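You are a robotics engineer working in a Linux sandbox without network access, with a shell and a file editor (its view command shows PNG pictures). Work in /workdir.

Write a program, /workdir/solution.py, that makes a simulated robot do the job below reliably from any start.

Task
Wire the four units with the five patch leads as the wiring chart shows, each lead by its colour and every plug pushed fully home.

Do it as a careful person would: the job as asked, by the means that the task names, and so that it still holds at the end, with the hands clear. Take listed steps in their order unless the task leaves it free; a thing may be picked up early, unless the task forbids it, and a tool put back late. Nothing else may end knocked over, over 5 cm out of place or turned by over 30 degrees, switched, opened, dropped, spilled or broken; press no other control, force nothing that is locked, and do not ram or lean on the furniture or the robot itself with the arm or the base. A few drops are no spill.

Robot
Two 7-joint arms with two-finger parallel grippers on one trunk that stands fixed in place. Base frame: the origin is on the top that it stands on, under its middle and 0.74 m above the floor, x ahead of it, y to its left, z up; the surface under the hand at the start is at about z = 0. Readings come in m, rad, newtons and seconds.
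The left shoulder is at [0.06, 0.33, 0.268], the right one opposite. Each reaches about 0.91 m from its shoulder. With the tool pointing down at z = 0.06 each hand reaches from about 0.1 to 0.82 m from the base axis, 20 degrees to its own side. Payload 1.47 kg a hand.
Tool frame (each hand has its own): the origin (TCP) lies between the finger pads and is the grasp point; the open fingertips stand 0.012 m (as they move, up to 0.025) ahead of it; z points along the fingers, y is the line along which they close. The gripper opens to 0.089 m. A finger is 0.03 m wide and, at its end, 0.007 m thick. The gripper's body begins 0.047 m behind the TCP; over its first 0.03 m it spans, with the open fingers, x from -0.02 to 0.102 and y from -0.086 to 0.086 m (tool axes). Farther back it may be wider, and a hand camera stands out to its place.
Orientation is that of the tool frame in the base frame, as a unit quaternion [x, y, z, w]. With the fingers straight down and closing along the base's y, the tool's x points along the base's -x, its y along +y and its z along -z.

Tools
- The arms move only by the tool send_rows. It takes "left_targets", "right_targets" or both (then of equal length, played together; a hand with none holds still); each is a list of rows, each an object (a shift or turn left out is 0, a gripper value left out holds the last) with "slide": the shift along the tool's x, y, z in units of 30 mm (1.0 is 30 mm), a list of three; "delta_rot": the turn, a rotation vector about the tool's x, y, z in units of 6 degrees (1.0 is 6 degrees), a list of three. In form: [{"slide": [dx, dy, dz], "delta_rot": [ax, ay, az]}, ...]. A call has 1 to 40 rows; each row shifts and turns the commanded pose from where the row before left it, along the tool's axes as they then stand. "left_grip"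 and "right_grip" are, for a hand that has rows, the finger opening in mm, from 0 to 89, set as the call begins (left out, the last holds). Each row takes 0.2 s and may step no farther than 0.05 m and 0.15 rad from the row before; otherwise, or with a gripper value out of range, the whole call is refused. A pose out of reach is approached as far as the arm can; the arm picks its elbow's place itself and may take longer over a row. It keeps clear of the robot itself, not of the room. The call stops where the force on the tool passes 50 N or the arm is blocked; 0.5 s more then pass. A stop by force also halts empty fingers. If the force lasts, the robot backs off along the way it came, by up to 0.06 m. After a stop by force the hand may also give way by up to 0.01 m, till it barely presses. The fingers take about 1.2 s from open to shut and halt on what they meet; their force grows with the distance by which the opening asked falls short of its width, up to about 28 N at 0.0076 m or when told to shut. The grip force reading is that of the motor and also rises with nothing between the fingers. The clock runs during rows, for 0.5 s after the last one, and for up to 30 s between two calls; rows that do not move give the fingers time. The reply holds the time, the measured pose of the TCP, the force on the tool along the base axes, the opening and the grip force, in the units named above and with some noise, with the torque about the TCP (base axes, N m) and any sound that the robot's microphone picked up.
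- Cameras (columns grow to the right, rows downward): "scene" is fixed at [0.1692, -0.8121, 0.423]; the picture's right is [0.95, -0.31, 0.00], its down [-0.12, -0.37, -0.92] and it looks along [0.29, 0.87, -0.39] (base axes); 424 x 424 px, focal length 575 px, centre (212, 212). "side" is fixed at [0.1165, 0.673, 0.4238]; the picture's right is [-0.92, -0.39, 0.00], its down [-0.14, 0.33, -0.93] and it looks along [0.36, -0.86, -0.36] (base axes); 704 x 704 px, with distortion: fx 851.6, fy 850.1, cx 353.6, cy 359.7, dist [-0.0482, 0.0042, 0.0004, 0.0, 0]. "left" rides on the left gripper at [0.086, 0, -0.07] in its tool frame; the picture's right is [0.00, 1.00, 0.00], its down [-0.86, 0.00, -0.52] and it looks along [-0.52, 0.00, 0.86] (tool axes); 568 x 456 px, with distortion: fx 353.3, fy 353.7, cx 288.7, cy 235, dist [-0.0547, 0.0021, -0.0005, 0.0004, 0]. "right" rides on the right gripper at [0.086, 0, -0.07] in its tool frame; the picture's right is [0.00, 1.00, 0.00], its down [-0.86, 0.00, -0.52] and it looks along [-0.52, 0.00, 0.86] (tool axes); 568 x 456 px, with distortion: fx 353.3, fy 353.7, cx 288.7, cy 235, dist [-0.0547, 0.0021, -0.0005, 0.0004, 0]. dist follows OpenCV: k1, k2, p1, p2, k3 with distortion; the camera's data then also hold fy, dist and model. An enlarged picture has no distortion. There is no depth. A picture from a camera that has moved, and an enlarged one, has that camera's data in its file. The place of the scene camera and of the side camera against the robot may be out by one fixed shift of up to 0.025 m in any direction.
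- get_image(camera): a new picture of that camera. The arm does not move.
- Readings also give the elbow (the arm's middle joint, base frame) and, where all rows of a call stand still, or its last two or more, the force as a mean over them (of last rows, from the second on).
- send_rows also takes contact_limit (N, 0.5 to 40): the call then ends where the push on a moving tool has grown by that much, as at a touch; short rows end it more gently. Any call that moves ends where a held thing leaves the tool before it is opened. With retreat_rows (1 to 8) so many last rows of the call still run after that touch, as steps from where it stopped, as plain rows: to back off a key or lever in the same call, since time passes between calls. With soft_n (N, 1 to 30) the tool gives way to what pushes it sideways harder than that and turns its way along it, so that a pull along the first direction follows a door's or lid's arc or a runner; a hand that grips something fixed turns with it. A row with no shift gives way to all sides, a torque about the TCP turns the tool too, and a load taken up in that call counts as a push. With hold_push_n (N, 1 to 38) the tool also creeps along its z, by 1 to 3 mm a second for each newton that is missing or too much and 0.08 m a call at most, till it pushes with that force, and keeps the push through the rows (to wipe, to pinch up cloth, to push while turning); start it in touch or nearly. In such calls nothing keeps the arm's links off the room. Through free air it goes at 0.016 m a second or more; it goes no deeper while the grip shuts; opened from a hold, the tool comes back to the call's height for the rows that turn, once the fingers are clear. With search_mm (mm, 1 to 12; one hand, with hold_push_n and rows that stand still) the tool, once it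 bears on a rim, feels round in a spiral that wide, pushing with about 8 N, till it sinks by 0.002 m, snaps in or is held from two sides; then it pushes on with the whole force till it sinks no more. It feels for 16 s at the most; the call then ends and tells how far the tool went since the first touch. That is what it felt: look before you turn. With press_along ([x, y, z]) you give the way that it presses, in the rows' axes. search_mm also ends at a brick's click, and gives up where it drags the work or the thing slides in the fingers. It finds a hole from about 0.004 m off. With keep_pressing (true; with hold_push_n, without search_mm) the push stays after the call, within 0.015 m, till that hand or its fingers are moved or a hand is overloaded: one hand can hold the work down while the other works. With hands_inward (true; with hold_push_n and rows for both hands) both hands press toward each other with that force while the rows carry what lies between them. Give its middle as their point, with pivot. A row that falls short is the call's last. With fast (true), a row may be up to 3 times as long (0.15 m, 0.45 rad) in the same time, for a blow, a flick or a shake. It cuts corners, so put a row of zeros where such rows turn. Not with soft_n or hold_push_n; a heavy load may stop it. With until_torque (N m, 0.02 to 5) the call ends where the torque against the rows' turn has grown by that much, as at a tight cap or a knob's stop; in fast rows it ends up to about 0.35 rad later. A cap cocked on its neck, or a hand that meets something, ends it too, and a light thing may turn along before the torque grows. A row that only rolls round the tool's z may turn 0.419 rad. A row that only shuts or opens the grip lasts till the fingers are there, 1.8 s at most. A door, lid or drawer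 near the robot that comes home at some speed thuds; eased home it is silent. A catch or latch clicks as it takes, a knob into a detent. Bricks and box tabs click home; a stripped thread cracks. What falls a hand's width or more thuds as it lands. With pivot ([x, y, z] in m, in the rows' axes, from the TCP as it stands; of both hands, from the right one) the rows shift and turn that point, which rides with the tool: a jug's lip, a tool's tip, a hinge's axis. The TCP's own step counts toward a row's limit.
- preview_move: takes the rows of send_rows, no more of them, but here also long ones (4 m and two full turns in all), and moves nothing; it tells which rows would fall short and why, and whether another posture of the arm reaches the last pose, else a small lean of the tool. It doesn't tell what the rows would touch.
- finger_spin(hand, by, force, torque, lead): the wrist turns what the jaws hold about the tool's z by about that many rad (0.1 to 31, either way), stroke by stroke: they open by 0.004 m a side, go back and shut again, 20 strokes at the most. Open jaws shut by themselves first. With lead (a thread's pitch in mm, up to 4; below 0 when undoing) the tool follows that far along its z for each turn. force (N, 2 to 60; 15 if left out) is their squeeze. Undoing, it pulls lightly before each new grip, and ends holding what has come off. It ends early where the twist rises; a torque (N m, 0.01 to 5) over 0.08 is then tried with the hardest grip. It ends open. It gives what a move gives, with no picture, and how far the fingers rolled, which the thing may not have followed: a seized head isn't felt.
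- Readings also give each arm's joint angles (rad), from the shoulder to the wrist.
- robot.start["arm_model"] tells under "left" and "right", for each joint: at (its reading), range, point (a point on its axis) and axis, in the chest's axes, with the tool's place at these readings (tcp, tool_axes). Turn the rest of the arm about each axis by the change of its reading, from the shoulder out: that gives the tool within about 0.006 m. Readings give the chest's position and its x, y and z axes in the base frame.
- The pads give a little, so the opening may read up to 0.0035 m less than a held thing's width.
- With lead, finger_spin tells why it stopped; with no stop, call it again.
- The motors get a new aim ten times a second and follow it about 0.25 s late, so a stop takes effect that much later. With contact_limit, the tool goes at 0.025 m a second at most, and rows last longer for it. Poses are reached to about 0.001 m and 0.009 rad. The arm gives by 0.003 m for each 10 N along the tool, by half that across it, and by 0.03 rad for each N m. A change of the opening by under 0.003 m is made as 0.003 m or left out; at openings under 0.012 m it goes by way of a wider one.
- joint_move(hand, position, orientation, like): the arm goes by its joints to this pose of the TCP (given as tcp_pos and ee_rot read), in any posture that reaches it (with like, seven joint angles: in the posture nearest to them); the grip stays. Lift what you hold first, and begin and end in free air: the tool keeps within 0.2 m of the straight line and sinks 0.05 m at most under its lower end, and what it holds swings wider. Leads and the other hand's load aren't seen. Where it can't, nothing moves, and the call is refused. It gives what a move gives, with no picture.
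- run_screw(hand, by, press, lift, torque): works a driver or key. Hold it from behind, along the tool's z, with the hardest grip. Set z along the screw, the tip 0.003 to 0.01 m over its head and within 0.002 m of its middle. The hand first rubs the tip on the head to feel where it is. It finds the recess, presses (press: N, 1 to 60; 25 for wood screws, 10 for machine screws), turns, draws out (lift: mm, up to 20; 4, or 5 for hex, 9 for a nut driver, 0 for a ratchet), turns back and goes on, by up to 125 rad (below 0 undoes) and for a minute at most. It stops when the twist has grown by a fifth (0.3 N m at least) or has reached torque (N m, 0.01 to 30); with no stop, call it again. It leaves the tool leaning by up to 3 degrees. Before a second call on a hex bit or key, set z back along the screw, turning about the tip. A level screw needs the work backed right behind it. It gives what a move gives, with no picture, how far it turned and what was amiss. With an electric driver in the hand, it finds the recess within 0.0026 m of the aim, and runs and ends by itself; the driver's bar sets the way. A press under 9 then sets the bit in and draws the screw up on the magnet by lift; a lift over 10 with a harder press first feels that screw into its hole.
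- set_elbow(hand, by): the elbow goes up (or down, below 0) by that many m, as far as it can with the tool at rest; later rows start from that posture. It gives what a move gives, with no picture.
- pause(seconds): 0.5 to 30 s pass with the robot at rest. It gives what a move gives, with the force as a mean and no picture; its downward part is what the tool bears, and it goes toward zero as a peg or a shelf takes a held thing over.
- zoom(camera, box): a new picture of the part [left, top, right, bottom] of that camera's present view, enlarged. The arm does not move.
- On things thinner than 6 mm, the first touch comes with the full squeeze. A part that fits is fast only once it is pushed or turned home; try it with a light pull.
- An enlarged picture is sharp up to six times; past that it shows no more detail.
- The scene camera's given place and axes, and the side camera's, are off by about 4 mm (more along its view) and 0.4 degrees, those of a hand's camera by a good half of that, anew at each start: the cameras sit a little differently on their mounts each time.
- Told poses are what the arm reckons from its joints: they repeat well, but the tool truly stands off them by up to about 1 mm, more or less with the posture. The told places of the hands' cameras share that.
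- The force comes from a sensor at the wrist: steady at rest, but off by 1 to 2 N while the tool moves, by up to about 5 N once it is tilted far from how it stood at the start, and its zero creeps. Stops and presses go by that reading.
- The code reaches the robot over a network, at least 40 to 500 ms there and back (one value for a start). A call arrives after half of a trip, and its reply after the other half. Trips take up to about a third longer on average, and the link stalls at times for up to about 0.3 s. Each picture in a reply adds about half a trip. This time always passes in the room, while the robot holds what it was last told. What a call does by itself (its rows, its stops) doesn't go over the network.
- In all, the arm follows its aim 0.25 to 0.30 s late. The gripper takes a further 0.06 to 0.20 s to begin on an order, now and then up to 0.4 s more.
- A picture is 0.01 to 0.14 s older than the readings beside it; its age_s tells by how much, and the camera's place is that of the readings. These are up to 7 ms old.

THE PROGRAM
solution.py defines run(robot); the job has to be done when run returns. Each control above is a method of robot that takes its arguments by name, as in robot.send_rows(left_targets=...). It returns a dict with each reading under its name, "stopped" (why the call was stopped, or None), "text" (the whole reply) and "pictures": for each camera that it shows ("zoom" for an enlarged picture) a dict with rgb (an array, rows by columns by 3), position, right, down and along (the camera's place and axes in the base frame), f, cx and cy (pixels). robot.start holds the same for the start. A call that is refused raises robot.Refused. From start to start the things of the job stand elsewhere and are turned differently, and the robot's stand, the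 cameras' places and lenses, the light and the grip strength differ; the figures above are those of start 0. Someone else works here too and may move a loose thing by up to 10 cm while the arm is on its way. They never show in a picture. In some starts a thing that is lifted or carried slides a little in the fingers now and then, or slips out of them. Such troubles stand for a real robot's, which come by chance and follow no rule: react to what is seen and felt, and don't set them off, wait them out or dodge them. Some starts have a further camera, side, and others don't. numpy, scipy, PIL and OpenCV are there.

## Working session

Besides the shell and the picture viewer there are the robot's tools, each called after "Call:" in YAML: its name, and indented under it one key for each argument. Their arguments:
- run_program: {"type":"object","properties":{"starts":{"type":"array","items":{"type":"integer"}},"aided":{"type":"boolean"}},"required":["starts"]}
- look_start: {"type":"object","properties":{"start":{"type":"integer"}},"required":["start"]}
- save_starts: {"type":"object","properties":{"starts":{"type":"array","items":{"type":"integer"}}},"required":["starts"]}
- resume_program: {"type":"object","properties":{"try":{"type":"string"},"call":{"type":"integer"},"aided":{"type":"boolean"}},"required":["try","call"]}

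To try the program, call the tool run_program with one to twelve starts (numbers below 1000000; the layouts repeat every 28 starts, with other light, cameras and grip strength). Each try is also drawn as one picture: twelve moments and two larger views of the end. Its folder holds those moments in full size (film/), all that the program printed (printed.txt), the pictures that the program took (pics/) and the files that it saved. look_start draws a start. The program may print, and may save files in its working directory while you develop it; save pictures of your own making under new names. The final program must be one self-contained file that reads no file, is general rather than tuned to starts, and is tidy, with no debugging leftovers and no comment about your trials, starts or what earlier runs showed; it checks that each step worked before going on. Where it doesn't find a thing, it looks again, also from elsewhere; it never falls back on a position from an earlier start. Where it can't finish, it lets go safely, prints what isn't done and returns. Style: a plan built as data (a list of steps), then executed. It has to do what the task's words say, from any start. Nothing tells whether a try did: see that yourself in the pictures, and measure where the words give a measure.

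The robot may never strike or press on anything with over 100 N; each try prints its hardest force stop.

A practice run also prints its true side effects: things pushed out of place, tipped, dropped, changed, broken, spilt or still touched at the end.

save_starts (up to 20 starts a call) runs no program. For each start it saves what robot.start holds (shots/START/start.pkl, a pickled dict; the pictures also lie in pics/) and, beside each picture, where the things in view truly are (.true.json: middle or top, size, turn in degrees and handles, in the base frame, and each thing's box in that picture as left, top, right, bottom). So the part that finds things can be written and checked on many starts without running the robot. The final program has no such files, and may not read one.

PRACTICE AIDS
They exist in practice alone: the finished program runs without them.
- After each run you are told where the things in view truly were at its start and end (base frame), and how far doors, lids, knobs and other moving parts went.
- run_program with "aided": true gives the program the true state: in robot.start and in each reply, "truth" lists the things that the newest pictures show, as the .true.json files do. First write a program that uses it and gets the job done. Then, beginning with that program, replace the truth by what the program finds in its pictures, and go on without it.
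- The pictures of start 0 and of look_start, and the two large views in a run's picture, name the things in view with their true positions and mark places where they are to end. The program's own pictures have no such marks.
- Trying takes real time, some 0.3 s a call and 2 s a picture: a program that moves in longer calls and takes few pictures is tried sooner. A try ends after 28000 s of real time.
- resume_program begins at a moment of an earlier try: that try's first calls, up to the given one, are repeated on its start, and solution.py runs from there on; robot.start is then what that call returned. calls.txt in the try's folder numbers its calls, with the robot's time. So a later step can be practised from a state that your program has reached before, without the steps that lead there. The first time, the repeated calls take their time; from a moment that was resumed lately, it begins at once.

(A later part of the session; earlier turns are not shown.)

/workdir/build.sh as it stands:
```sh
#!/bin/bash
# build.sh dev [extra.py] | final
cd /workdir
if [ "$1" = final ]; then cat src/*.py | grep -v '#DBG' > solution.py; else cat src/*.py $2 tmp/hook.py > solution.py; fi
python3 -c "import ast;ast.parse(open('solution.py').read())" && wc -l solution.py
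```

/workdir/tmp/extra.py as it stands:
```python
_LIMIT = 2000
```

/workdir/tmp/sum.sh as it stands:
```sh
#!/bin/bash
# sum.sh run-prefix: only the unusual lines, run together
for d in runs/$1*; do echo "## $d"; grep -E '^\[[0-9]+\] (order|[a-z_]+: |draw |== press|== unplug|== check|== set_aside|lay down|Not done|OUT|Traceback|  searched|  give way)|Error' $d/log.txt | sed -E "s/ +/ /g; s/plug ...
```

```bash
cd /workdir && for d in runs/032*; do echo "## $d"; grep -vE 'mounts|==' $d/log.txt | cut -c1-150; done
```

```text
## runs/032_start174
[25] rack [411.6 409.3] [ 178.3  108.1   64.2   19.7  -44.8  -88.6 -132.7 -197.2 -241.1 -285. ]
[38] rack [411.7 408.8] [ 177.9  107.7   63.7   19.2  -45.1  -89.2 -133.2 -196.9 -241.  -284.5]
[51] rack [412.1 408.3] [ 178.2  108.    63.7   19.4  -44.6  -88.7 -133.1 -196.9 -240.8 -284.6]
[52] all [[411.8, 178.1, 36.0], [409.0, -284.9, 36.0]]
[54] chart 1 oogygbrybr
[57] chart 2 oogygbrybr
[60] chart 3 oogygbrybr
[61] real 89 cpu 12 pictures 22
## runs/032_start221
[25] rack [460.  460.3] [ 127.7   57.8   13.6  -29.8  -93.6 -137.8 -181.7 -245.6 -289.6 -333.5]
[38] rack [459.6 460.3] [ 128.    58.2   14.3  -29.7  -93.5 -137.5 -181.5 -245.5 -289.4 -333.1]
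[51] rack [460.1 460.1] [ 127.5   57.9   13.9  -30.1  -93.8 -137.6 -181.5 -245.5 -289.2 -333.7]
[52] all [[459.6, 127.8, 36.0], [460.3, -333.5, 36.0]]
[54] chart 1 oogygbrybr
[57] chart 2 oogygbrybr
[60] chart 3 oogygbrybr
[61] real 78 cpu 6 pictures 22
## runs/032_start223
[25] rack [457.5 461.1] [ 177.2  107.6   63.6   19.8  -44.3  -88.  -132.1 -196.2 -240.5 -284.4]
[38] rack [457.6 461.2] [ 176.5  107.    63.2   19.2  -44.5  -88.3 -132.4 -196.4 -240.4 -284.3]
[51] rack [457.3 461.2] [ 177.   107.3   63.3   19.5  -44.4  -88.2 -132.3 -196.3 -240.3 -284.3]
[52] all [[457.4, 176.8, 36.0], [461.3, -284.4, 36.0]]
[54] chart 1 oogygbrybr
[57] chart 2 oogygbrybr
[60] chart 3 oogygbrybr
[61] real 80 cpu 4 pictures 22
## runs/032_start58
[25] rack [460.1 457.3] [ 177.7  107.8   63.9   20.   -43.9  -88.5 -131.8 -195.5 -239.3 -283. ]
[38] rack [460.3 459. ] [ 178.2  108.    63.7   19.8  -44.3  -88.4 -132.1 -195.9 -239.8 -283.7]
[51] rack [460.2 458.3] [ 177.9  107.8   63.8   19.6  -44.2  -88.2 -131.8 -195.8 -239.4 -283.4]
[52] all [[460.3, 178.0, 36.0], [458.2, -283.2, 36.0]]
[54] chart 1 oogygbrybr
[57] chart 2 oogygbrybr
[60] chart 3 oogygbrybr
[61] real 75 cpu 4 pictures 22
```

```bash
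cd /workdir && ./build.sh final && awk 'length>120{print FILENAME": "FNR": "length}' solution.py; ./build.sh dev tmp/extra.py; rm -rf tmp/src_v9; cp -r src tmp/src_v9; cat runs/*/log.txt | grep -oE '^\[[0-9]+\] [a-z_]+: .{0,60}' | sed -E 's/^\[[0-9]+\] //; s/(orange|green|yellow|blue|red)/C/; s/(left|right)/H/g; s/[-0-9.]+/N/g; s/\[.*//' | sort | uniq -c | sort -rn | head -24
```

```text
1573 solution.py
1632 solution.py
     64 plug_in: the fingers meet something at the C plug
     42 plug_in: the H hand did not get to 
     31 unplug: the fingers meet something at the C plug
     27 plug_in: the C plug is no longer where it was seen
     24 plug_in: the lead caught on something
     21 plug_in: the C plug has shifted too far in the fingers
     20 draw_back: the fingers meet something in the bend of the C cord
     17 plug_in: the fingers shut to N mm at the C plug
     13 draw_back: a seated lead lies in the way of the C one
      9 lay_afresh: the plug slipped out of the fingers
      8 set_aside: the C plug cannot be taken to set it aside
      8 plug_in: the C plug is not seen in the fingers
      8 draw_back: the bend of the C cord is out of reach
      6 tug: the fingers shut to N mm at the C plug
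      5 plug_in: the fingers shut to +N mm of the C plug's width
      3 press_home: the fingers meet something at the C plug
      3 plug_in: the fingers shut to N mm of the C plug's width
      3 find_units: the H hand did not get to 
      3 draw_back: there is no free way to draw the C lead
      2 set_aside: the fingers meet something at the C plug
      2 plug_in: the fingers do not get to the C plug: stopped in row N (ri
      2 plug_in: the C plug does not go home
      2 lay_afresh: there is no free stretch of the C cord
      2 lay_afresh: the fingers meet something at the C cord
```

Call:
run_program:
  starts: [223,221,226,227,228,229,230,231,232,233,234,235]

```text
start 223: the program ran to its end; ended at 921 s after 347 calls; force stops 0; side effects: none; picture: runs/033_start223/film.png
truly, at the start (base frame, m): orange patch lead middle [0.287, 0.076, 0.003]; orange patch plug middle [0.404, 0.098, 0.007], turned -96.0 degrees; orange patch plug middle [0.397, 0.032, 0.007], turned -96.0 degrees; green patch lead middle [0.305, -0.235, 0.003]; green patch plug middle [0.386, -0.149, 0.007], turned -59.0 degrees; green patch plug middle [0.42, -0.206, 0.007], turned -59.0 degrees; yellow patch lead middle [0.379, 0.314, 0.003]; yellow patch plug middle [0.503, 0.302, 0.007], turned -128.0 degrees; yellow patch plug middle [0.463, 0.25, 0.007], turned -128.0 degrees; blue patch lead middle [0.263, -0.357, 0.003]; blue patch plug middle [0.362, -0.291, 0.007], turned -73.0 degrees; blue patch plug middle [0.382, -0.354, 0.007], turned -73.0 degrees; red patch lead middle [0.264, -0.029, 0.003]; red patch plug middle [0.38, -0.002, 0.007], turned -93.0 degrees; red patch plug middle [0.377, -0.068, 0.007], turned -93.0 degrees; wiring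 chart middle [0.643, -0.037, 0.148], turned -91.0 degrees
truly, at the end (base frame, m): orange patch lead middle [0.339, 0.146, 0.016]; orange patch plug middle [0.45, 0.178, 0.036], turned -90.0 degrees; orange patch plug middle [0.45, 0.108, 0.036], turned -89.0 degrees; green patch lead middle [0.34, 0.008, 0.016]; green patch plug middle [0.45, 0.064, 0.036], turned -90.0 degrees; green patch plug middle [0.45, -0.044, 0.036], turned -90.0 degrees; yellow patch lead middle [0.372, -0.084, 0.021]; yellow patch plug middle [0.451, -0.196, 0.036], turned -90.0 degrees; yellow patch plug middle [0.45, 0.02, 0.036], turned -89.0 degrees; blue patch lead middle [0.343, -0.17, 0.018]; blue patch plug middle [0.451, -0.088, 0.036], turned -90.0 degrees; blue patch plug middle [0.451, -0.24, 0.036], turned -90.0 degrees; red patch lead middle [0.343, -0.207, 0.014]; red patch plug middle [0.451, -0.132, 0.036], turned -90.0 degrees; red patch plug middle [0.451, -0.284, 0.036], turned -90.0 degrees; brass thumb nut middle [0.297, 0.379, 0.009], turned -90.0 degrees
[345] == retire  1 913.2
[347] real 1189 cpu 31 pictures 95

start 221: the program ran to its end; ended at 856 s after 339 calls; force stops 0; side effects: none; picture: runs/033_start221/film.png
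truly, at the start (base frame, m): orange patch lead middle [0.31, 0.014, 0.003]; orange patch plug middle [0.427, 0.032, 0.007], turned -97.0 degrees; orange patch plug middle [0.419, -0.033, 0.007], turned -97.0 degrees; green patch lead middle [0.26, -0.232, 0.003]; green patch plug middle [0.356, -0.172, 0.007], turned -76.0 degrees; green patch plug middle [0.385, -0.236, 0.007], turned -81.0 degrees; yellow patch lead middle [0.388, 0.25, 0.003]; yellow patch plug middle [0.51, 0.237, 0.007], turned -119.0 degrees; yellow patch plug middle [0.478, 0.179, 0.007], turned -119.0 degrees; blue patch lead middle [0.294, -0.367, 0.003]; blue patch plug middle [0.385, -0.29, 0.007], turned -66.0 degrees; blue patch plug middle [0.412, -0.35, 0.007], turned -66.0 degrees; red patch lead middle [0.265, -0.138, 0.003]; red patch plug middle [0.35, -0.051, 0.007], turned -59.0 degrees; red patch plug middle [0.377, -0.11, 0.007], turned -63.0 degrees; small parts carton middle [0.575, 0.208, 0.045], turned -88.0 degrees
truly, at the end (base frame, m): orange patch lead middle [0.339, 0.097, 0.016]; orange patch plug middle [0.45, 0.128, 0.036], turned -90.0 degrees; orange patch plug middle [0.45, 0.058, 0.036], turned -90.0 degrees; green patch lead middle [0.341, -0.043, 0.015]; green patch plug middle [0.45, 0.014, 0.036], turned -90.0 degrees; green patch plug middle [0.45, -0.094, 0.036], turned -90.0 degrees; yellow patch lead middle [0.352, -0.142, 0.017]; yellow patch plug middle [0.45, -0.03, 0.036], turned -90.0 degrees; yellow patch plug middle [0.451, -0.246, 0.036], turned -90.0 degrees; blue patch lead middle [0.343, -0.212, 0.015]; blue patch plug middle [0.45, -0.138, 0.036], turned -90.0 degrees; blue patch plug middle [0.451, -0.29, 0.036], turned -90.0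 degrees; red patch lead middle [0.343, -0.257, 0.018]; red patch plug middle [0.45, -0.182, 0.036], turned -90.0 degrees; red patch plug middle [0.451, -0.334, 0.036], turned -90.0 degrees; brass thumb nut middle [0.305, 0.395, 0.009], turned -90.0 degrees
[337] == retire  1 847.4
[339] real 1159 cpu 33 pictures 98

start 226: the program ran to its end; ended at 807 s after 327 calls; force stops 0; side effects: none; picture: runs/033_start226/film.png
truly, at the start (base frame, m): orange patch lead middle [0.27, 0.086, 0.003]; orange patch plug middle [0.388, 0.104, 0.007], turned -97.0 degrees; orange patch plug middle [0.379, 0.038, 0.007], turned -97.0 degrees; green patch lead middle [0.257, -0.233, 0.003]; green patch plug middle [0.347, -0.154, 0.007], turned -66.0 degrees; green patch plug middle [0.374, -0.214, 0.007], turned -67.0 degrees; yellow patch lead middle [0.376, 0.305, 0.003]; yellow patch plug middle [0.498, 0.302, 0.007], turned -113.0 degrees; yellow patch plug middle [0.472, 0.242, 0.007], turned -113.0 degrees; blue patch lead middle [0.292, -0.288, 0.005]; blue patch plug middle [0.41, -0.293, 0.007], turned -108.0 degrees; blue patch plug middle [0.391, -0.356, 0.007], turned -108.0 degrees; red patch lead middle [0.319, -0.164, 0.004]; red patch plug middle [0.419, -0.099, 0.007], turned -73.0 degrees; red patch plug middle [0.437, -0.162, 0.007], turned -73.0 degrees; wiring chart middle [0.644, -0.024, 0.148], turned -88.0 degrees
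truly, at the end (base frame, m): orange patch lead middle [0.339, 0.148, 0.016]; orange patch plug middle [0.45, 0.178, 0.036], turned -90.0 degrees; orange patch plug middle [0.45, 0.108, 0.036], turned -90.0 degrees; green patch lead middle [0.34, 0.007, 0.016]; green patch plug middle [0.45, 0.064, 0.036], turned -90.0 degrees; green patch plug middle [0.45, -0.044, 0.036], turned -90.0 degrees; yellow patch lead middle [0.351, -0.091, 0.017]; yellow patch plug middle [0.45, 0.02, 0.036], turned -90.0 degrees; yellow patch plug middle [0.451, -0.196, 0.036], turned -90.0 degrees; blue patch lead middle [0.343, -0.166, 0.018]; blue patch plug middle [0.45, -0.088, 0.036], turned -90.0 degrees; blue patch plug middle [0.451, -0.24, 0.036], turned -90.0 degrees; red patch lead middle [0.343, -0.207, 0.016]; red patch plug middle [0.451, -0.132, 0.036], turned -90.0 degrees; red patch plug middle [0.45, -0.284, 0.036], turned -90.0 degrees; brass thumb nut middle [0.297, 0.379, 0.009], turned -90.0 degrees
[325] == retire  1 800.0
[327] real 989 cpu 26 pictures 86

start 227: the program ran to its end; ended at 1264 s after 535 calls; force stops 0; side effects: none; picture: runs/033_start227/film.png
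truly, at the start (base frame, m): orange patch lead middle [0.269, 0.114, 0.004]; orange patch plug middle [0.387, 0.089, 0.007], turned -117.0 degrees; orange patch plug middle [0.354, 0.032, 0.007], turned -118.0 degrees; green patch lead middle [0.241, -0.146, 0.008]; green patch plug middle [0.343, -0.17, 0.008], turned -120.0 degrees; green patch plug middle [0.353, -0.19, 0.007], turned -100.0 degrees; yellow patch lead middle [0.26, 0.167, 0.004]; yellow patch plug middle [0.373, 0.205, 0.007], turned -89.0 degrees; yellow patch plug middle [0.374, 0.138, 0.007], turned -88.0 degrees; blue patch lead middle [0.145, -0.189, 0.004]; blue patch plug middle [0.255, -0.133, 0.007], turned -78.0 degrees; blue patch plug middle [0.262, -0.224, 0.007], turned -92.0 degrees; red patch lead middle [0.246, -0.083, 0.003]; red patch plug middle [0.345, -0.018, 0.007], turned -72.0 degrees; red patch plug middle [0.365, -0.08, 0.007], turned -74.0 degrees; wiring chart middle [0.647, -0.05, 0.148], turned -90.0 degrees
truly, at the end (base frame, m): orange patch lead middle [0.338, 0.141, 0.019]; orange patch plug middle [0.45, 0.178, 0.036], turned -90.0 degrees; orange patch plug middle [0.45, 0.108, 0.036], turned -90.0 degrees; green patch lead middle [0.343, 0.023, 0.016]; green patch plug middle [0.45, 0.064, 0.036], turned -90.0 degrees; green patch plug middle [0.45, -0.044, 0.036], turned -90.0 degrees; yellow patch lead middle [0.36, -0.082, 0.032]; yellow patch plug middle [0.45, 0.02, 0.036], turned 90.0 degrees; yellow patch plug middle [0.45, -0.196, 0.036], turned 89.0 degrees; blue patch lead middle [0.342, -0.166, 0.022]; blue patch plug middle [0.451, -0.24, 0.036], turned 90.0 degrees; blue patch plug middle [0.451, -0.088, 0.036], turned 90.0 degrees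; red patch lead middle [0.343, -0.21, 0.015]; red patch plug middle [0.451, -0.132, 0.036], turned -90.0 degrees; red patch plug middle [0.451, -0.284, 0.036], turned -90.0 degrees; brass thumb nut middle [0.297, 0.379, 0.009], turned -90.0 degrees
[533] == retire  1 1255.2
[535] real 1747 cpu 69 pictures 167

start 228: the program ran to its end; ended at 845 s after 317 calls; force stops 0; side effects: none; picture: runs/033_start228/film.png
truly, at the start (base frame, m): orange patch lead middle [0.292, 0.082, 0.003]; orange patch plug middle [0.41, 0.083, 0.007], turned -106.0 degrees; orange patch plug middle [0.392, 0.019, 0.007], turned -106.0 degrees; green patch lead middle [0.234, -0.195, 0.003]; green patch plug middle [0.341, -0.145, 0.007], turned -81.0 degrees; green patch plug middle [0.351, -0.21, 0.007], turned -81.0 degrees; yellow patch lead middle [0.261, 0.23, 0.003]; yellow patch plug middle [0.374, 0.193, 0.007], turned -124.0 degrees; yellow patch plug middle [0.337, 0.138, 0.007], turned -124.0 degrees; blue patch lead middle [0.288, -0.345, 0.003]; blue patch plug middle [0.378, -0.267, 0.007], turned -65.0 degrees; blue patch plug middle [0.406, -0.327, 0.007], turned -65.0 degrees; red patch lead middle [0.32, -0.07, 0.003]; red patch plug middle [0.435, -0.038, 0.007], turned -90.0 degrees; red patch plug middle [0.434, -0.104, 0.007], turned -90.0 degrees; small parts carton middle [0.575, 0.258, 0.045], turned -88.0 degrees
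truly, at the end (base frame, m): orange patch lead middle [0.339, 0.144, 0.017]; orange patch plug middle [0.45, 0.178, 0.036], turned -90.0 degrees; orange patch plug middle [0.45, 0.108, 0.036], turned -90.0 degrees; green patch lead middle [0.341, 0.006, 0.016]; green patch plug middle [0.45, 0.064, 0.036], turned -90.0 degrees; green patch plug middle [0.451, -0.044, 0.036], turned -90.0 degrees; yellow patch lead middle [0.357, -0.093, 0.023]; yellow patch plug middle [0.451, -0.196, 0.036], turned 174.0 degrees; yellow patch plug middle [0.45, 0.02, 0.036], turned -90.0 degrees; blue patch lead middle [0.343, -0.166, 0.018]; blue patch plug middle [0.451, -0.088, 0.036], turned -90.0 degrees; blue patch plug middle [0.45, -0.24, 0.036], turned -90.0 degrees; red patch lead middle [0.343, -0.208, 0.015]; red patch plug middle [0.451, -0.132, 0.036], turned -90.0 degrees; red patch plug middle [0.451, -0.284, 0.036], turned -90.0 degrees; brass thumb nut middle [0.297, 0.379, 0.009], turned -90.0 degrees
[315] == retire  1 837.6
[317] real 1034 cpu 28 pictures 86

start 229: the program ran to its end; ended at 769 s after 318 calls; force stops 0; side effects: none; picture: runs/033_start229/film.png
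truly, at the start (base frame, m): orange patch lead middle [0.278, 0.092, 0.003]; orange patch plug middle [0.396, 0.106, 0.007], turned -99.0 degrees; orange patch plug middle [0.385, 0.041, 0.007], turned -99.0 degrees; green patch lead middle [0.175, -0.089, 0.003]; green patch plug middle [0.291, -0.059, 0.007], turned -92.0 degrees; green patch plug middle [0.289, -0.125, 0.007], turned -92.0 degrees; yellow patch lead middle [0.265, 0.219, 0.003]; yellow patch plug middle [0.383, 0.21, 0.007], turned -110.0 degrees; yellow patch plug middle [0.36, 0.148, 0.007], turned -110.0 degrees; blue patch lead middle [0.305, -0.288, 0.003]; blue patch plug middle [0.422, -0.306, 0.007], turned -115.0 degrees; blue patch plug middle [0.395, -0.366, 0.007], turned -115.0 degrees; red patch lead middle [0.298, -0.142, 0.003]; red patch plug middle [0.395, -0.074, 0.007], turned -71.0 degrees; red patch plug middle [0.416, -0.136, 0.007], turned -71.0 degrees; small parts carton middle [0.575, 0.258, 0.045], turned -88.0 degrees
truly, at the end (base frame, m): orange patch lead middle [0.34, 0.149, 0.016]; orange patch plug middle [0.45, 0.178, 0.036], turned -90.0 degrees; orange patch plug middle [0.45, 0.108, 0.036], turned -90.0 degrees; green patch lead middle [0.34, 0.01, 0.017]; green patch plug middle [0.45, 0.064, 0.036], turned -90.0 degrees; green patch plug middle [0.45, -0.044, 0.036], turned -90.0 degrees; yellow patch lead middle [0.35, -0.089, 0.02]; yellow patch plug middle [0.45, 0.02, 0.036], turned -90.0 degrees; yellow patch plug middle [0.45, -0.196, 0.036], turned -90.0 degrees; blue patch lead middle [0.343, -0.166, 0.018]; blue patch plug middle [0.45, -0.088, 0.036], turned -90.0 degrees; blue patch plug middle [0.45, -0.24, 0.036], turned -90.0 degrees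; red patch lead middle [0.343, -0.207, 0.015]; red patch plug middle [0.45, -0.132, 0.036], turned -90.0 degrees; red patch plug middle [0.45, -0.284, 0.036], turned -90.0 degrees; brass thumb nut middle [0.297, 0.379, 0.009], turned -90.0 degrees
[316] == retire  1 761.8
[318] real 993 cpu 29 pictures 86

start 230: the program ran to its end; ended at 777 s after 329 calls; force stops 0; side effects: none; picture: runs/033_start230/film.png
truly, at the start (base frame, m): orange patch lead middle [0.262, 0.104, 0.003]; orange patch plug middle [0.38, 0.117, 0.007], turned -100.0 degrees; orange patch plug middle [0.368, 0.052, 0.007], turned -100.0 degrees; green patch lead middle [0.152, -0.107, 0.004]; green patch plug middle [0.263, -0.06, 0.007], turned -84.0 degrees; green patch plug middle [0.27, -0.141, 0.007], turned -90.0 degrees; yellow patch lead middle [0.268, 0.262, 0.003]; yellow patch plug middle [0.383, 0.292, 0.007], turned -92.0 degrees; yellow patch plug middle [0.381, 0.226, 0.007], turned -92.0 degrees; blue patch lead middle [0.267, -0.333, 0.003]; blue patch plug middle [0.361, -0.26, 0.007], turned -68.0 degrees; blue patch plug middle [0.385, -0.321, 0.007], turned -68.0 degrees; red patch lead middle [0.254, -0.144, 0.003]; red patch plug middle [0.339, -0.061, 0.007], turned -64.0 degrees; red patch plug middle [0.37, -0.12, 0.007], turned -62.0 degrees; small parts carton middle [0.525, 0.258, 0.045], turned -88.0 degrees
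truly, at the end (base frame, m): orange patch lead middle [0.289, 0.147, 0.016]; orange patch plug middle [0.4, 0.178, 0.036], turned -90.0 degrees; orange patch plug middle [0.4, 0.108, 0.036], turned -90.0 degrees; green patch lead middle [0.29, 0.008, 0.016]; green patch plug middle [0.4, 0.064, 0.036], turned -90.0 degrees; green patch plug middle [0.4, -0.044, 0.036], turned -90.0 degrees; yellow patch lead middle [0.301, -0.089, 0.018]; yellow patch plug middle [0.4, 0.02, 0.036], turned -90.0 degrees; yellow patch plug middle [0.401, -0.196, 0.036], turned -90.0 degrees; blue patch lead middle [0.293, -0.166, 0.017]; blue patch plug middle [0.401, -0.088, 0.036], turned -90.0 degrees; blue patch plug middle [0.4, -0.24, 0.036], turned -90.0 degrees; red patch lead middle [0.293, -0.208, 0.016]; red patch plug middle [0.401, -0.132, 0.036], turned -90.0 degrees; red patch plug middle [0.401, -0.284, 0.036], turned -90.0 degrees; white bleeder resistor middle [0.352, 0.368, 0.02], turned -90.0 degrees
[327] == retire  1 770.8
[329] real 970 cpu 33 pictures 86

start 231: the program ran to its end; ended at 861 s after 326 calls; force stops 0; side effects: none; picture: runs/033_start231/film.png
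truly, at the start (base frame, m): orange patch lead middle [0.3, 0.092, 0.004]; orange patch plug middle [0.417, 0.115, 0.007], turned -100.0 degrees; orange patch plug middle [0.405, 0.05, 0.007], turned -100.0 degrees; green patch lead middle [0.22, -0.155, 0.003]; green patch plug middle [0.337, -0.136, 0.007], turned -97.0 degrees; green patch plug middle [0.329, -0.202, 0.007], turned -97.0 degrees; yellow patch lead middle [0.295, 0.229, 0.003]; yellow patch plug middle [0.414, 0.233, 0.007], turned -104.0 degrees; yellow patch plug middle [0.398, 0.169, 0.007], turned -104.0 degrees; blue patch lead middle [0.251, -0.285, 0.003]; blue patch plug middle [0.369, -0.272, 0.007], turned -100.0 degrees; blue patch plug middle [0.358, -0.337, 0.007], turned -100.0 degrees; red patch lead middle [0.225, 0.092, 0.003]; red patch plug middle [0.34, 0.063, 0.007], turned -120.0 degrees; red patch plug middle [0.307, 0.006, 0.007], turned -120.0 degrees; wiring chart middle [0.647, -0.05, 0.148], turned -90.0 degrees
truly, at the end (base frame, m): orange patch lead middle [0.343, 0.129, 0.016]; orange patch plug middle [0.45, 0.178, 0.036], turned -90.0 degrees; orange patch plug middle [0.45, 0.108, 0.036], turned -90.0 degrees; green patch lead middle [0.341, 0.016, 0.014]; green patch plug middle [0.45, 0.064, 0.036], turned -90.0 degrees; green patch plug middle [0.45, -0.044, 0.036], turned -90.0 degrees; yellow patch lead middle [0.351, -0.086, 0.019]; yellow patch plug middle [0.45, 0.02, 0.036], turned -90.0 degrees; yellow patch plug middle [0.451, -0.196, 0.036], turned -90.0 degrees; blue patch lead middle [0.343, -0.165, 0.018]; blue patch plug middle [0.451, -0.088, 0.036], turned -90.0 degrees; blue patch plug middle [0.451, -0.24, 0.036], turned -90.0 degrees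; red patch lead middle [0.343, -0.207, 0.015]; red patch plug middle [0.45, -0.132, 0.036], turned -90.0 degrees; red patch plug middle [0.451, -0.284, 0.036], turned -90.0 degrees; brass thumb nut middle [0.297, 0.379, 0.009], turned -90.0 degrees
[324] == retire  1 853.2
[326] real 1071 cpu 30 pictures 90

start 232: the program ran to its end; ended at 782 s after 325 calls; force stops 0; side effects: none; picture: runs/033_start232/film.png
truly, at the start (base frame, m): orange patch lead middle [0.299, 0.07, 0.003]; orange patch plug middle [0.417, 0.088, 0.007], turned -97.0 degrees; orange patch plug middle [0.408, 0.022, 0.007], turned -97.0 degrees; green patch lead middle [0.235, -0.222, 0.003]; green patch plug middle [0.325, -0.144, 0.007], turned -66.0 degrees; green patch plug middle [0.352, -0.204, 0.007], turned -66.0 degrees; yellow patch lead middle [0.267, 0.272, 0.003]; yellow patch plug middle [0.386, 0.27, 0.007], turned -107.0 degrees; yellow patch plug middle [0.366, 0.207, 0.007], turned -107.0 degrees; blue patch lead middle [0.222, -0.355, 0.003]; blue patch plug middle [0.314, -0.279, 0.007], turned -67.0 degrees; blue patch plug middle [0.34, -0.34, 0.007], turned -67.0 degrees; red patch lead middle [0.221, -0.023, 0.003]; red patch plug middle [0.339, -0.004, 0.007], turned -97.0 degrees; red patch plug middle [0.331, -0.069, 0.007], turned -97.0 degrees; small parts carton middle [0.575, 0.258, 0.045], turned -88.0 degrees
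truly, at the end (base frame, m): orange patch lead middle [0.339, 0.148, 0.016]; orange patch plug middle [0.45, 0.178, 0.036], turned -90.0 degrees; orange patch plug middle [0.45, 0.108, 0.036], turned -90.0 degrees; green patch lead middle [0.341, 0.005, 0.015]; green patch plug middle [0.45, 0.064, 0.036], turned -90.0 degrees; green patch plug middle [0.451, -0.044, 0.036], turned -90.0 degrees; yellow patch lead middle [0.351, -0.087, 0.018]; yellow patch plug middle [0.45, 0.02, 0.036], turned -90.0 degrees; yellow patch plug middle [0.451, -0.196, 0.036], turned -90.0 degrees; blue patch lead middle [0.342, -0.166, 0.018]; blue patch plug middle [0.451, -0.088, 0.036], turned -90.0 degrees; blue patch plug middle [0.45, -0.24, 0.036], turned -90.0 degrees; red patch lead middle [0.343, -0.207, 0.016]; red patch plug middle [0.451, -0.132, 0.036], turned -90.0 degrees; red patch plug middle [0.451, -0.284, 0.036], turned -90.0 degrees; brass thumb nut middle [0.297, 0.379, 0.009], turned -90.0 degrees
[323] == retire  1 775.2
[325] real 983 cpu 28 pictures 90

start 233: the program ran to its end; ended at 833 s after 325 calls; force stops 0; side effects: none; picture: runs/033_start233/film.png
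truly, at the start (base frame, m): orange patch lead middle [0.285, 0.023, 0.003]; orange patch plug middle [0.368, 0.108, 0.007], turned -61.0 degrees; orange patch plug middle [0.401, 0.051, 0.007], turned -61.0 degrees; green patch lead middle [0.174, -0.08, 0.003]; green patch plug middle [0.285, -0.039, 0.007], turned -86.0 degrees; green patch plug middle [0.29, -0.105, 0.007], turned -86.0 degrees; yellow patch lead middle [0.273, 0.185, 0.003]; yellow patch plug middle [0.385, 0.225, 0.007], turned -86.0 degrees; yellow patch plug middle [0.389, 0.159, 0.007], turned -86.0 degrees; blue patch lead middle [0.222, -0.293, 0.003]; blue patch plug middle [0.33, -0.242, 0.007], turned -81.0 degrees; blue patch plug middle [0.34, -0.308, 0.007], turned -81.0 degrees; red patch lead middle [0.257, -0.115, 0.004]; red patch plug middle [0.356, -0.049, 0.007], turned -72.0 degrees; red patch plug middle [0.376, -0.112, 0.007], turned -73.0 degrees; small parts carton middle [0.575, 0.258, 0.045], turned -88.0 degrees
truly, at the end (base frame, m): orange patch lead middle [0.339, 0.145, 0.016]; orange patch plug middle [0.45, 0.178, 0.036], turned -90.0 degrees; orange patch plug middle [0.45, 0.108, 0.036], turned -90.0 degrees; green patch lead middle [0.341, 0.011, 0.015]; green patch plug middle [0.45, 0.064, 0.036], turned -90.0 degrees; green patch plug middle [0.45, -0.044, 0.036], turned -90.0 degrees; yellow patch lead middle [0.35, -0.09, 0.019]; yellow patch plug middle [0.45, 0.02, 0.036], turned -90.0 degrees; yellow patch plug middle [0.45, -0.196, 0.036], turned -90.0 degrees; blue patch lead middle [0.343, -0.166, 0.016]; blue patch plug middle [0.45, -0.088, 0.036], turned -90.0 degrees; blue patch plug middle [0.45, -0.24, 0.036], turned -90.0 degrees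; red patch lead middle [0.343, -0.209, 0.018]; red patch plug middle [0.45, -0.132, 0.036], turned -90.0 degrees; red patch plug middle [0.45, -0.284, 0.036], turned -90.0 degrees; brass thumb nut middle [0.297, 0.379, 0.009], turned -90.0 degrees
[323] == retire  1 824.6
[325] real 1013 cpu 30 pictures 92

start 234: the program ran to its end; ended at 807 s after 315 calls; force stops 0; side effects: none; picture: runs/033_start234/film.png
truly, at the start (base frame, m): orange patch lead middle [0.308, 0.107, 0.006]; orange patch plug middle [0.429, 0.108, 0.007], turned -113.0 degrees; orange patch plug middle [0.403, 0.047, 0.007], turned -112.0 degrees; green patch lead middle [0.225, -0.166, 0.003]; green patch plug middle [0.343, -0.153, 0.007], turned -100.0 degrees; green patch plug middle [0.332, -0.218, 0.007], turned -100.0 degrees; yellow patch lead middle [0.221, 0.052, 0.004]; yellow patch plug middle [0.307, 0.135, 0.007], turned -63.0 degrees; yellow patch plug middle [0.338, 0.076, 0.007], turned -63.0 degrees; blue patch lead middle [0.322, -0.269, 0.003]; blue patch plug middle [0.412, -0.187, 0.007], turned -69.0 degrees; blue patch plug middle [0.435, -0.249, 0.007], turned -69.0 degrees; red patch lead middle [0.254, 0.009, 0.004]; red patch plug middle [0.37, -0.019, 0.007], turned -118.0 degrees; red patch plug middle [0.338, -0.076, 0.007], turned -121.0 degrees; small parts carton middle [0.575, 0.258, 0.045], turned -88.0 degrees
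truly, at the end (base frame, m): orange patch lead middle [0.342, 0.132, 0.018]; orange patch plug middle [0.45, 0.178, 0.036], turned -90.0 degrees; orange patch plug middle [0.45, 0.108, 0.036], turned -90.0 degrees; green patch lead middle [0.341, 0.008, 0.014]; green patch plug middle [0.45, 0.064, 0.036], turned -90.0 degrees; green patch plug middle [0.451, -0.044, 0.036], turned -90.0 degrees; yellow patch lead middle [0.351, -0.088, 0.017]; yellow patch plug middle [0.45, 0.02, 0.036], turned -90.0 degrees; yellow patch plug middle [0.451, -0.196, 0.036], turned -90.0 degrees; blue patch lead middle [0.343, -0.169, 0.017]; blue patch plug middle [0.451, -0.088, 0.036], turned -90.0 degrees; blue patch plug middle [0.451, -0.24, 0.036], turned -90.0 degrees; red patch lead middle [0.343, -0.206, 0.016]; red patch plug middle [0.45, -0.132, 0.036], turned -90.0 degrees; red patch plug middle [0.451, -0.284, 0.036], turned -90.0 degrees; white bleeder resistor middle [0.402, 0.368, 0.02], turned -90.0 degrees
[313] == retire  1 799.9
[315] real 1037 cpu 29 pictures 86

start 235: the program ran to its end; ended at 873 s after 315 calls; force stops 0; side effects: none; picture: runs/033_start235/film.png
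truly, at the start (base frame, m): orange patch lead middle [0.278, 0.049, 0.003]; orange patch plug middle [0.387, 0.096, 0.007], turned -83.0 degrees; orange patch plug middle [0.395, 0.031, 0.007], turned -83.0 degrees; green patch lead middle [0.312, -0.219, 0.003]; green patch plug middle [0.402, -0.142, 0.007], turned -65.0 degrees; green patch plug middle [0.429, -0.202, 0.007], turned -65.0 degrees; yellow patch lead middle [0.306, 0.214, 0.003]; yellow patch plug middle [0.403, 0.283, 0.007], turned -71.0 degrees; yellow patch plug middle [0.425, 0.22, 0.007], turned -71.0 degrees; blue patch lead middle [0.207, -0.18, 0.004]; blue patch plug middle [0.325, -0.162, 0.007], turned -97.0 degrees; blue patch plug middle [0.315, -0.228, 0.007], turned -97.0 degrees; red patch lead middle [0.235, -0.071, 0.003]; red patch plug middle [0.327, 0.004, 0.007], turned -67.0 degrees; red patch plug middle [0.353, -0.056, 0.007], turned -67.0 degrees; small parts carton middle [0.575, 0.258, 0.045], turned -88.0 degrees
truly, at the end (base frame, m): orange patch lead middle [0.339, 0.147, 0.016]; orange patch plug middle [0.45, 0.178, 0.036], turned -90.0 degrees; orange patch plug middle [0.45, 0.108, 0.036], turned -90.0 degrees; green patch lead middle [0.34, 0.011, 0.015]; green patch plug middle [0.45, 0.064, 0.036], turned -90.0 degrees; green patch plug middle [0.45, -0.044, 0.036], turned -90.0 degrees; yellow patch lead middle [0.35, -0.086, 0.021]; yellow patch plug middle [0.45, 0.02, 0.036], turned -90.0 degrees; yellow patch plug middle [0.45, -0.196, 0.036], turned -90.0 degrees; blue patch lead middle [0.343, -0.164, 0.016]; blue patch plug middle [0.451, -0.088, 0.036], turned -90.0 degrees; blue patch plug middle [0.451, -0.24, 0.036], turned -90.0 degrees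; red patch lead middle [0.349, -0.214, 0.026]; red patch plug middle [0.451, -0.284, 0.036], turned 91.0 degrees; red patch plug middle [0.45, -0.132, 0.036], turned -90.0 degrees; brass thumb nut middle [0.297, 0.379, 0.009], turned -90.0 degrees
[313] == retire  1 863.6
[315] real 1043 cpu 28 pictures 86
```

```bash
cd /workdir; tmp/sum.sh 033 130 | cut -c1-700
```

```text
## runs/033_start221
[39] order orange blue red green yellow 0.6 over [] crossed ['gb', 'gr']; [316] == check 1 822.7; 
## runs/033_start223
[39] order red orange green yellow blue 0.3 over [] crossed ['gr']; [293] blue plug has shifted too far in fingers; [320] == check 1 870.2; 
## runs/033_start226
[39] order red orange green yellow blue 1.0 over ['rg', 'bg'] crossed ['gr', 'br']; [181] searched 10.6; [211] searched 8.8; [299] == check 1 756.1; 
## runs/033_start227
[39] order orange green red yellow blue 2.6 over ['oy', 'yo', 'gr', 'bg'] crossed ['yo', 'rg']; [108] green plug lies oddly in fingers; [121] fingers do not get to green plug: stopped in row 17 (right hand): force on tool changed by as much as was asked; commanded p; [144] fingers do not get to green plug: stopped in row 4 (left hand): force on tool changed by as much as was asked; commanded pos; [334] fingers do not get to blue plug: stopped in row 34 (right hand): force on tool changed by as much as was asked; commanded po; [347] lead caught on something; [347] give way [ 2.8 -0.3 -0,]; [381] lead caught on something; [408] give way [ 1.9 -0.1 -0,]; [476] == check 1 1176.0; [497] == press_
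## runs/033_start228
[39] order red orange green yellow blue 2.0 over [] crossed ['gr', 'br', 'yo']; [289] == check 1 787.8; 
## runs/033_start229
[39] order green red yellow orange blue 0.8 over ['gr'] crossed ['og', 'br']; [134] searched 10.7; [294] == check 1 732.9; 
## runs/033_start230
[39] order orange green red yellow blue 0.6 over ['gr'] crossed ['br']; [304] == check 1 740.4; 
## runs/033_start231
[39] order orange red green yellow blue 1.0 over ['or'] crossed ['yo', 'gr', 'br']; [79] searched 10.6; [298] == check 1 806.2; 
## runs/033_start232
[39] order red orange green yellow blue 0.3 over [] crossed ['gr']; [296] == check 1 729.6; 
## runs/033_start233
[39] order orange blue red green yellow 0.8 over ['rg'] crossed ['yo', 'rb']; [302] == check 1 797.0; 
## runs/033_start234
[39] order red green blue yellow orange 2.0 over ['ry', 'oy', 'yr', 'gb'] crossed ['gr', 'br', 'og']; [292] == check 1 774.4; 
## runs/033_start235
[39] order orange blue green red yellow 1.1 over ['bg'] crossed ['gb', 'rg']; [292] == check 1 833.9; 
```

```bash
cd /workdir && awk -F'[][]' '$2>=88' runs/033_start227/log.txt | grep -vE 'leant|socket|entered|pushed 21.*snap' | sed -E 's/stopped in row.*//; s/ +/ /g' | cut -c1-135 | head -170
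```

```text
[91] loose r(342 -19 6 19)(362 -81 6 16) y(366 211 7 76)(402 184 7 28) g(350 -188 6 -9)(340 -169 8 -31) b(258 -224 6 -2)(251 -134 7 12)
[93] take green [ 350. -188.5 6.2] -9 pitch 3 again [-0. -0.1 -0. ] 0.89
[93] grasp [4.0, 22.0, 1.5] entry [34, 0] 0.72
[95] shut 17.2 [-0.1 0.1 -0.3]
[98] bulge 366 [-95.5 10.4 -50. ]
[98] landing -1.0 [290. -34. 7.] 0.27 clutter 0.11
[108] plug_in: the green plug lies oddly in the fingers
[109] == plug_in green 2 289.1
[114] loose r(362 -81 5 16)(341 -19 6 21) y(402 184 7 31)(366 211 7 76) g(322 43 7 -4)(294 66 9 154) b(248 -66 6 -44)(285 -20 6 -50)
[118] loose r(362 -81 5 16)(342 -19 5 19) y(366 210 7 76)(402 184 7 30) g(322 43 7 -4) b(248 -66 6 -44)(285 -20 6 -50)
[120] take green [321.7 42.8 7.3] -4 pitch -9 again [ 1.3 -0.5 -0. ] 0.98
[120] grasp [6.0, 22.0, 5.0] entry [0, 0] 0.11
[121] plug_in: the fingers do not get to the green plug: 
[122] == plug_in green 3 318.9
[135] loose r(342 -19 6 19)(361 -81 5 16) y(366 209 7 76)(403 184 6 28) g(322 43 8 -4)(295 67 8 155) b(286 -21 5 -50)(248 -66 6 -44)
[139] loose r(342 -19 6 19)(362 -81 6 16) y(402 184 7 28)(366 209 7 77) g(322 42 8 -3) b(286 -20 6 -50)(249 -66 6 -45)
[141] take green [322.1 42. 8. ] -3 pitch -10 again [ 0.4 0.2 -0. ] 1.00
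[141] grasp [6.0, 22.0, 5.0] entry [0, 0] sweep notbare 0.41
[144] plug_in: the fingers do not get to the green plug: 
[145] == plug_in green 4 362.2
[159] loose r(342 -19 6 19)(361 -81 5 16) y(403 184 7 28)(366 209 6 76) g(322 43 8 -4) b(285 -20 5 -50)(247 -66 6 -44)
[168] loose r(342 -19 6 20)(361 -81 6 17) y(403 185 6 28)(366 209 7 77) g(296 67 7 -21)(322 42 7 -3) b(285 -20 5 -50)(248 -66 5 -43)
[172] loose r(361 -80 7 15)(342 -19 6 19) y(366 209 7 75)(401 184 7 36) g(322 43 7 -4)(295 67 8 -21) b(249 -66 6 -44)(286 -21 6 -50)
[172] == plug_in green 5 405.1
[176] loose r(361 -81 6 15)(342 -19 5 20) y(365 209 7 75)(401 184 7 38) g(295 67 8 -22)(322 43 7 -4) b(248 -66 6 -44)(285 -21 6 -51)
[178] take green [295.3 67.4 7.6] -22 pitch -8 again [ 0.6 0.1 -0. ] 1.00
[178] grasp [10.0, 22.0, 5.0] entry [0, 12] sweepbarred notbare 0.60
[182] shut 13.9 [0.1 0. 0. ]
[185] bulge 111 [-67.5 7.5 -50. ]
[185] landing -1.0 [ 340. -154. 7.] 0.15 clutter 0.00
[189] aim [-10.5 0. 23.2] pitch 1.2 ring [-1.1 0.1 0. ] 0.39
[201] == plug_in green 6 497.3
[205] loose r(342 -19 6 15)(362 -81 6 19) y(365 209 7 75)(401 184 7 38) g(291 -176 7 -86) b(291 -77 6 98)(312 -82 7 57)
[209] loose r(342 -18 6 16)(362 -81 6 20) y(365 209 7 75)(401 184 7 38) g(291 -176 7 -87) b(291 -77 7 98)(312 -82 7 57)
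[211] take green [ 291.4 -175.8 7.4] -87 pitch -7 again [-0.2 0. -0. ] 0.96
[211] grasp [10.0, 17.5, 5.0] entry [0, 0] barred notbare 0.42
[213] shut 13.9 [-0.2 0.6 0.1]
[216] aim [-11.5 0. 22.9] pitch -0.4 ring [-1.6 0.2 0. ] 0.33
[228] == plug_in green 7 551.2
[228] == plug_in red 1 551.2
[232] loose r(342 -18 6 15)(363 -81 5 18) y(401 184 7 38)(365 209 7 75) b(291 -76 7 99)(313 -81 7 58)
[236] loose r(342 -18 6 16)(362 -81 5 19) y(401 184 7 38)(365 209 7 75) b(291 -77 7 99)(312 -81 7 57)
[238] take red [362.3 -81.1 5.4] 19 pitch 1 again [ 0.3 0.1 -0. ] 1.00
[238] grasp [6.0, 22.0, 1.5] entry [0, 0] barred 0.20
[240] shut 13.9 [0. 0. 0.1]
[243] bulge 153 [-72.5 -3. -50. ]
[243] landing 1.0 [ 340. -144. 7.] 0.11 clutter 0.00
[247] aim [-6.9 0. 20.2] pitch -0.3 ring [-1.6 -0.1 0. ] 0.32
[258] == plug_in red 2 640.7
[262] loose r(349 -149 6 47) y(401 184 7 38)(365 209 7 75) b(343 -57 6 -21)(326 -76 5 -61)
[264] take red [ 349.4 -149.2 5.6] 47 pitch 0 again [ 0.4 -0.1 -0. ] 1.00
[264] grasp [6.0, 22.0, 1.5] entry [0, 0] 0.00
[266] shut 13.9 [0. 0. 0.1]
[269] aim [-6.1 0. 20.3] pitch 0.1 ring [-1.8 0. 0. ] 0.36
[280] == plug_in red 3 684.5
[280] == plug_in yellow 1 684.5
[284] loose y(366 209 6 76)(403 184 7 28) b(343 -57 6 -21)(326 -76 5 -61)
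[286] take yellow [365.9 209.3 6. ] 76 pitch 2 again [ 0.6 -0.5 0. ] 0.98
[286] grasp [4.0, 22.0, 1.5] entry [0, 0] barred 0.22
[288] shut 13.9 [-0.1 0. 0. ]
[291] bulge 178 [-74.6 2.4 -50. ]
[291] landing -1.0 [ 270. -114. 7.] 0.20 clutter 0.00
[295] aim [-4.1 0. 19.5] pitch -3.3 ring [-1.5 0.1 0. ] 0.37
[305] == plug_in yellow 2 772.0
[309] loose y(273 -81 8 -112) b(343 -58 7 -21)(325 -76 7 -63)
[311] take yellow [273.2 -81.1 8.2] -112 pitch -3 again [-0.8 0.6 -0. ] 1.00
[311] grasp [6.0, 22.0, 1.5] entry [0, 0] barred 0.20
[313] shut 13.9 [0. 0.1 0. ]
[316] aim [-7.4 0. 19.9] pitch 7.1 ring [-2. 0. 0.] 0.35
[327] == plug_in yellow 3 820.9
[327] == plug_in blue 1 820.9
[331] loose b(343 -58 7 -22)(326 -76 7 -63)
[333] take blue [343.4 -57.8 6.8] -22 pitch -2 again [0.3 0. 0. ] 1.00
[333] grasp [80.0, 12.5, 1.5] entry [0, 0] notbare cord 1 1.24
[334] plug_in: the fingers do not get to the blue plug: 
[335] == plug_in blue 2 845.2
[339] loose b(344 -58 7 -21)(326 -76 7 -62)
[341] take blue [343.6 -57.9 6.9] -21 pitch -4 again [0.3 0.2 0. ] 1.00
[341] grasp [-20.0, 22.0, 5.0] entry [24, 0] sweep notbare 1.28
[345] shut 13.9 [-0.5 -0.4 -0.9]
[347] plug_in: the lead caught on something
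[347] give way [ 2.8 -0.3 -0. ]
[351] == plug_in blue 3 890.2
[364] loose b(359 -54 6 -17)(336 -78 6 -63)
[369] loose b(360 -55 7 -18)(337 -78 7 -63)
[371] take blue [336.7 -78.3 6.6] -63 pitch -0 again [-0.1 0.4 0. ] 0.89
[371] grasp [80.0, 12.5, 1.5] entry [0, 0] notbare cord -3 2.01
[371] == plug_in blue 4 920.6
[375] loose b(337 -78 6 -63)(360 -55 6 -17)
[377] take blue [359.8 -54.6 6.4] -17 pitch -2 again [ 0.6 -0.1 0. ] 1.00
[377] grasp [4.0, 22.0, 1.5] entry [34, 0] barred 0.92
[379] shut 13.9 [-0.1 0.1 -0.1]
[381] plug_in: the lead caught on something
[384] == plug_in blue 5 962.1
[397] loose b(357 -57 6 -4)(339 -94 7 -54)
[402] loose b(358 -57 7 -5)(340 -94 8 -54)
[404] take blue [357.6 -57.3 6.6] -5 pitch 2 again [ 0.3 0.1 -0. ] 1.00
[404] grasp [4.0, 22.0, 5.0] entry [0, 0] barred 0.30
[406] shut 13.9 [0.1 0. 0.1]
[408] plug_in: the lead caught on something
[408] give way [ 1.9 -0.1 -0. ]
[412] == plug_in blue 6 1024.3
[425] loose b(391 -60 6 -2)(366 -102 5 -58)
[430] loose b(392 -60 6 -3)(367 -102 6 -58)
[432] take blue [392.3 -59.9 6.4] -3 pitch 3 again [ 0. -0.1 -0. ] 1.00
[432] grasp [6.0, 22.0, 1.5] entry [0, 0] barred 0.20
[434] shut 13.9 [ 0.1 -0.1 0.1]
[437] bulge 162 [-72.4 -8.5 -50. ]
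[437] landing 1.0 [ 280. -134. 7.] 0.17 clutter 0.00
[441] aim [-5.9 0. 20.5] pitch 0.8 ring [-1.8 0.2 0. ] 0.32
[452] == plug_in blue 7 1124.2
[457] loose b(298 -130 6 65)
[459] take blue [ 298. -130.2 5.8] 65 pitch 1 again [ 0.3 0.3 -0. ] 1.00
[459] grasp [6.0, 22.0, 1.5] entry [0, 0] 0.00
[461] shut 13.9 [0. 0.1 0. ]
[464] aim [-6. 0. 20.] pitch 0.1 ring [-1.2 0.5 0. ] 0.36
[476] == plug_in blue 8 1176.0
[476] == check 1 1176.0
[478] check 0 left -0.45
[480] check 1 left -0.56
[482] check 5 left -0.33
[485] check 2 right -0.2
[487] check 3 right -1.41
[489] check 4 right 0.17
[491] check 6 right -0.02
[493] check 7 right 0.07
[495] check 8 right -0.01
[497] check 9 right -0.13
[497] == press_home 1 1203.2
[500] shut 13.9 [-0.3 -0.1 0. ]
[501] pushed 21 left -0.2 [-0.6 -0.1 0.2] None 
[502] pushed 26 left -0.3 [-0.6 -0.3 -0.1] None 
[503] pushed 31 left -0.2 [-0.7 0.3 -0.2] None 
[512] == check 2 1230.5
[514] check 2 right -0.27
[516] check 3 right 0.02
[518] check 4 right -0.22
[520] check 6 right -0.2
[522] check 7 right 0.06
[524] check 8 right 0.24
[526] check 9 right -0.07
[529] check 0 left -0.18
[531] check 1 left -0.09
[533] check 5 left -0.1
[533] == retire 1 1255.2
[535] real 1747 cpu 69 pictures 167
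```

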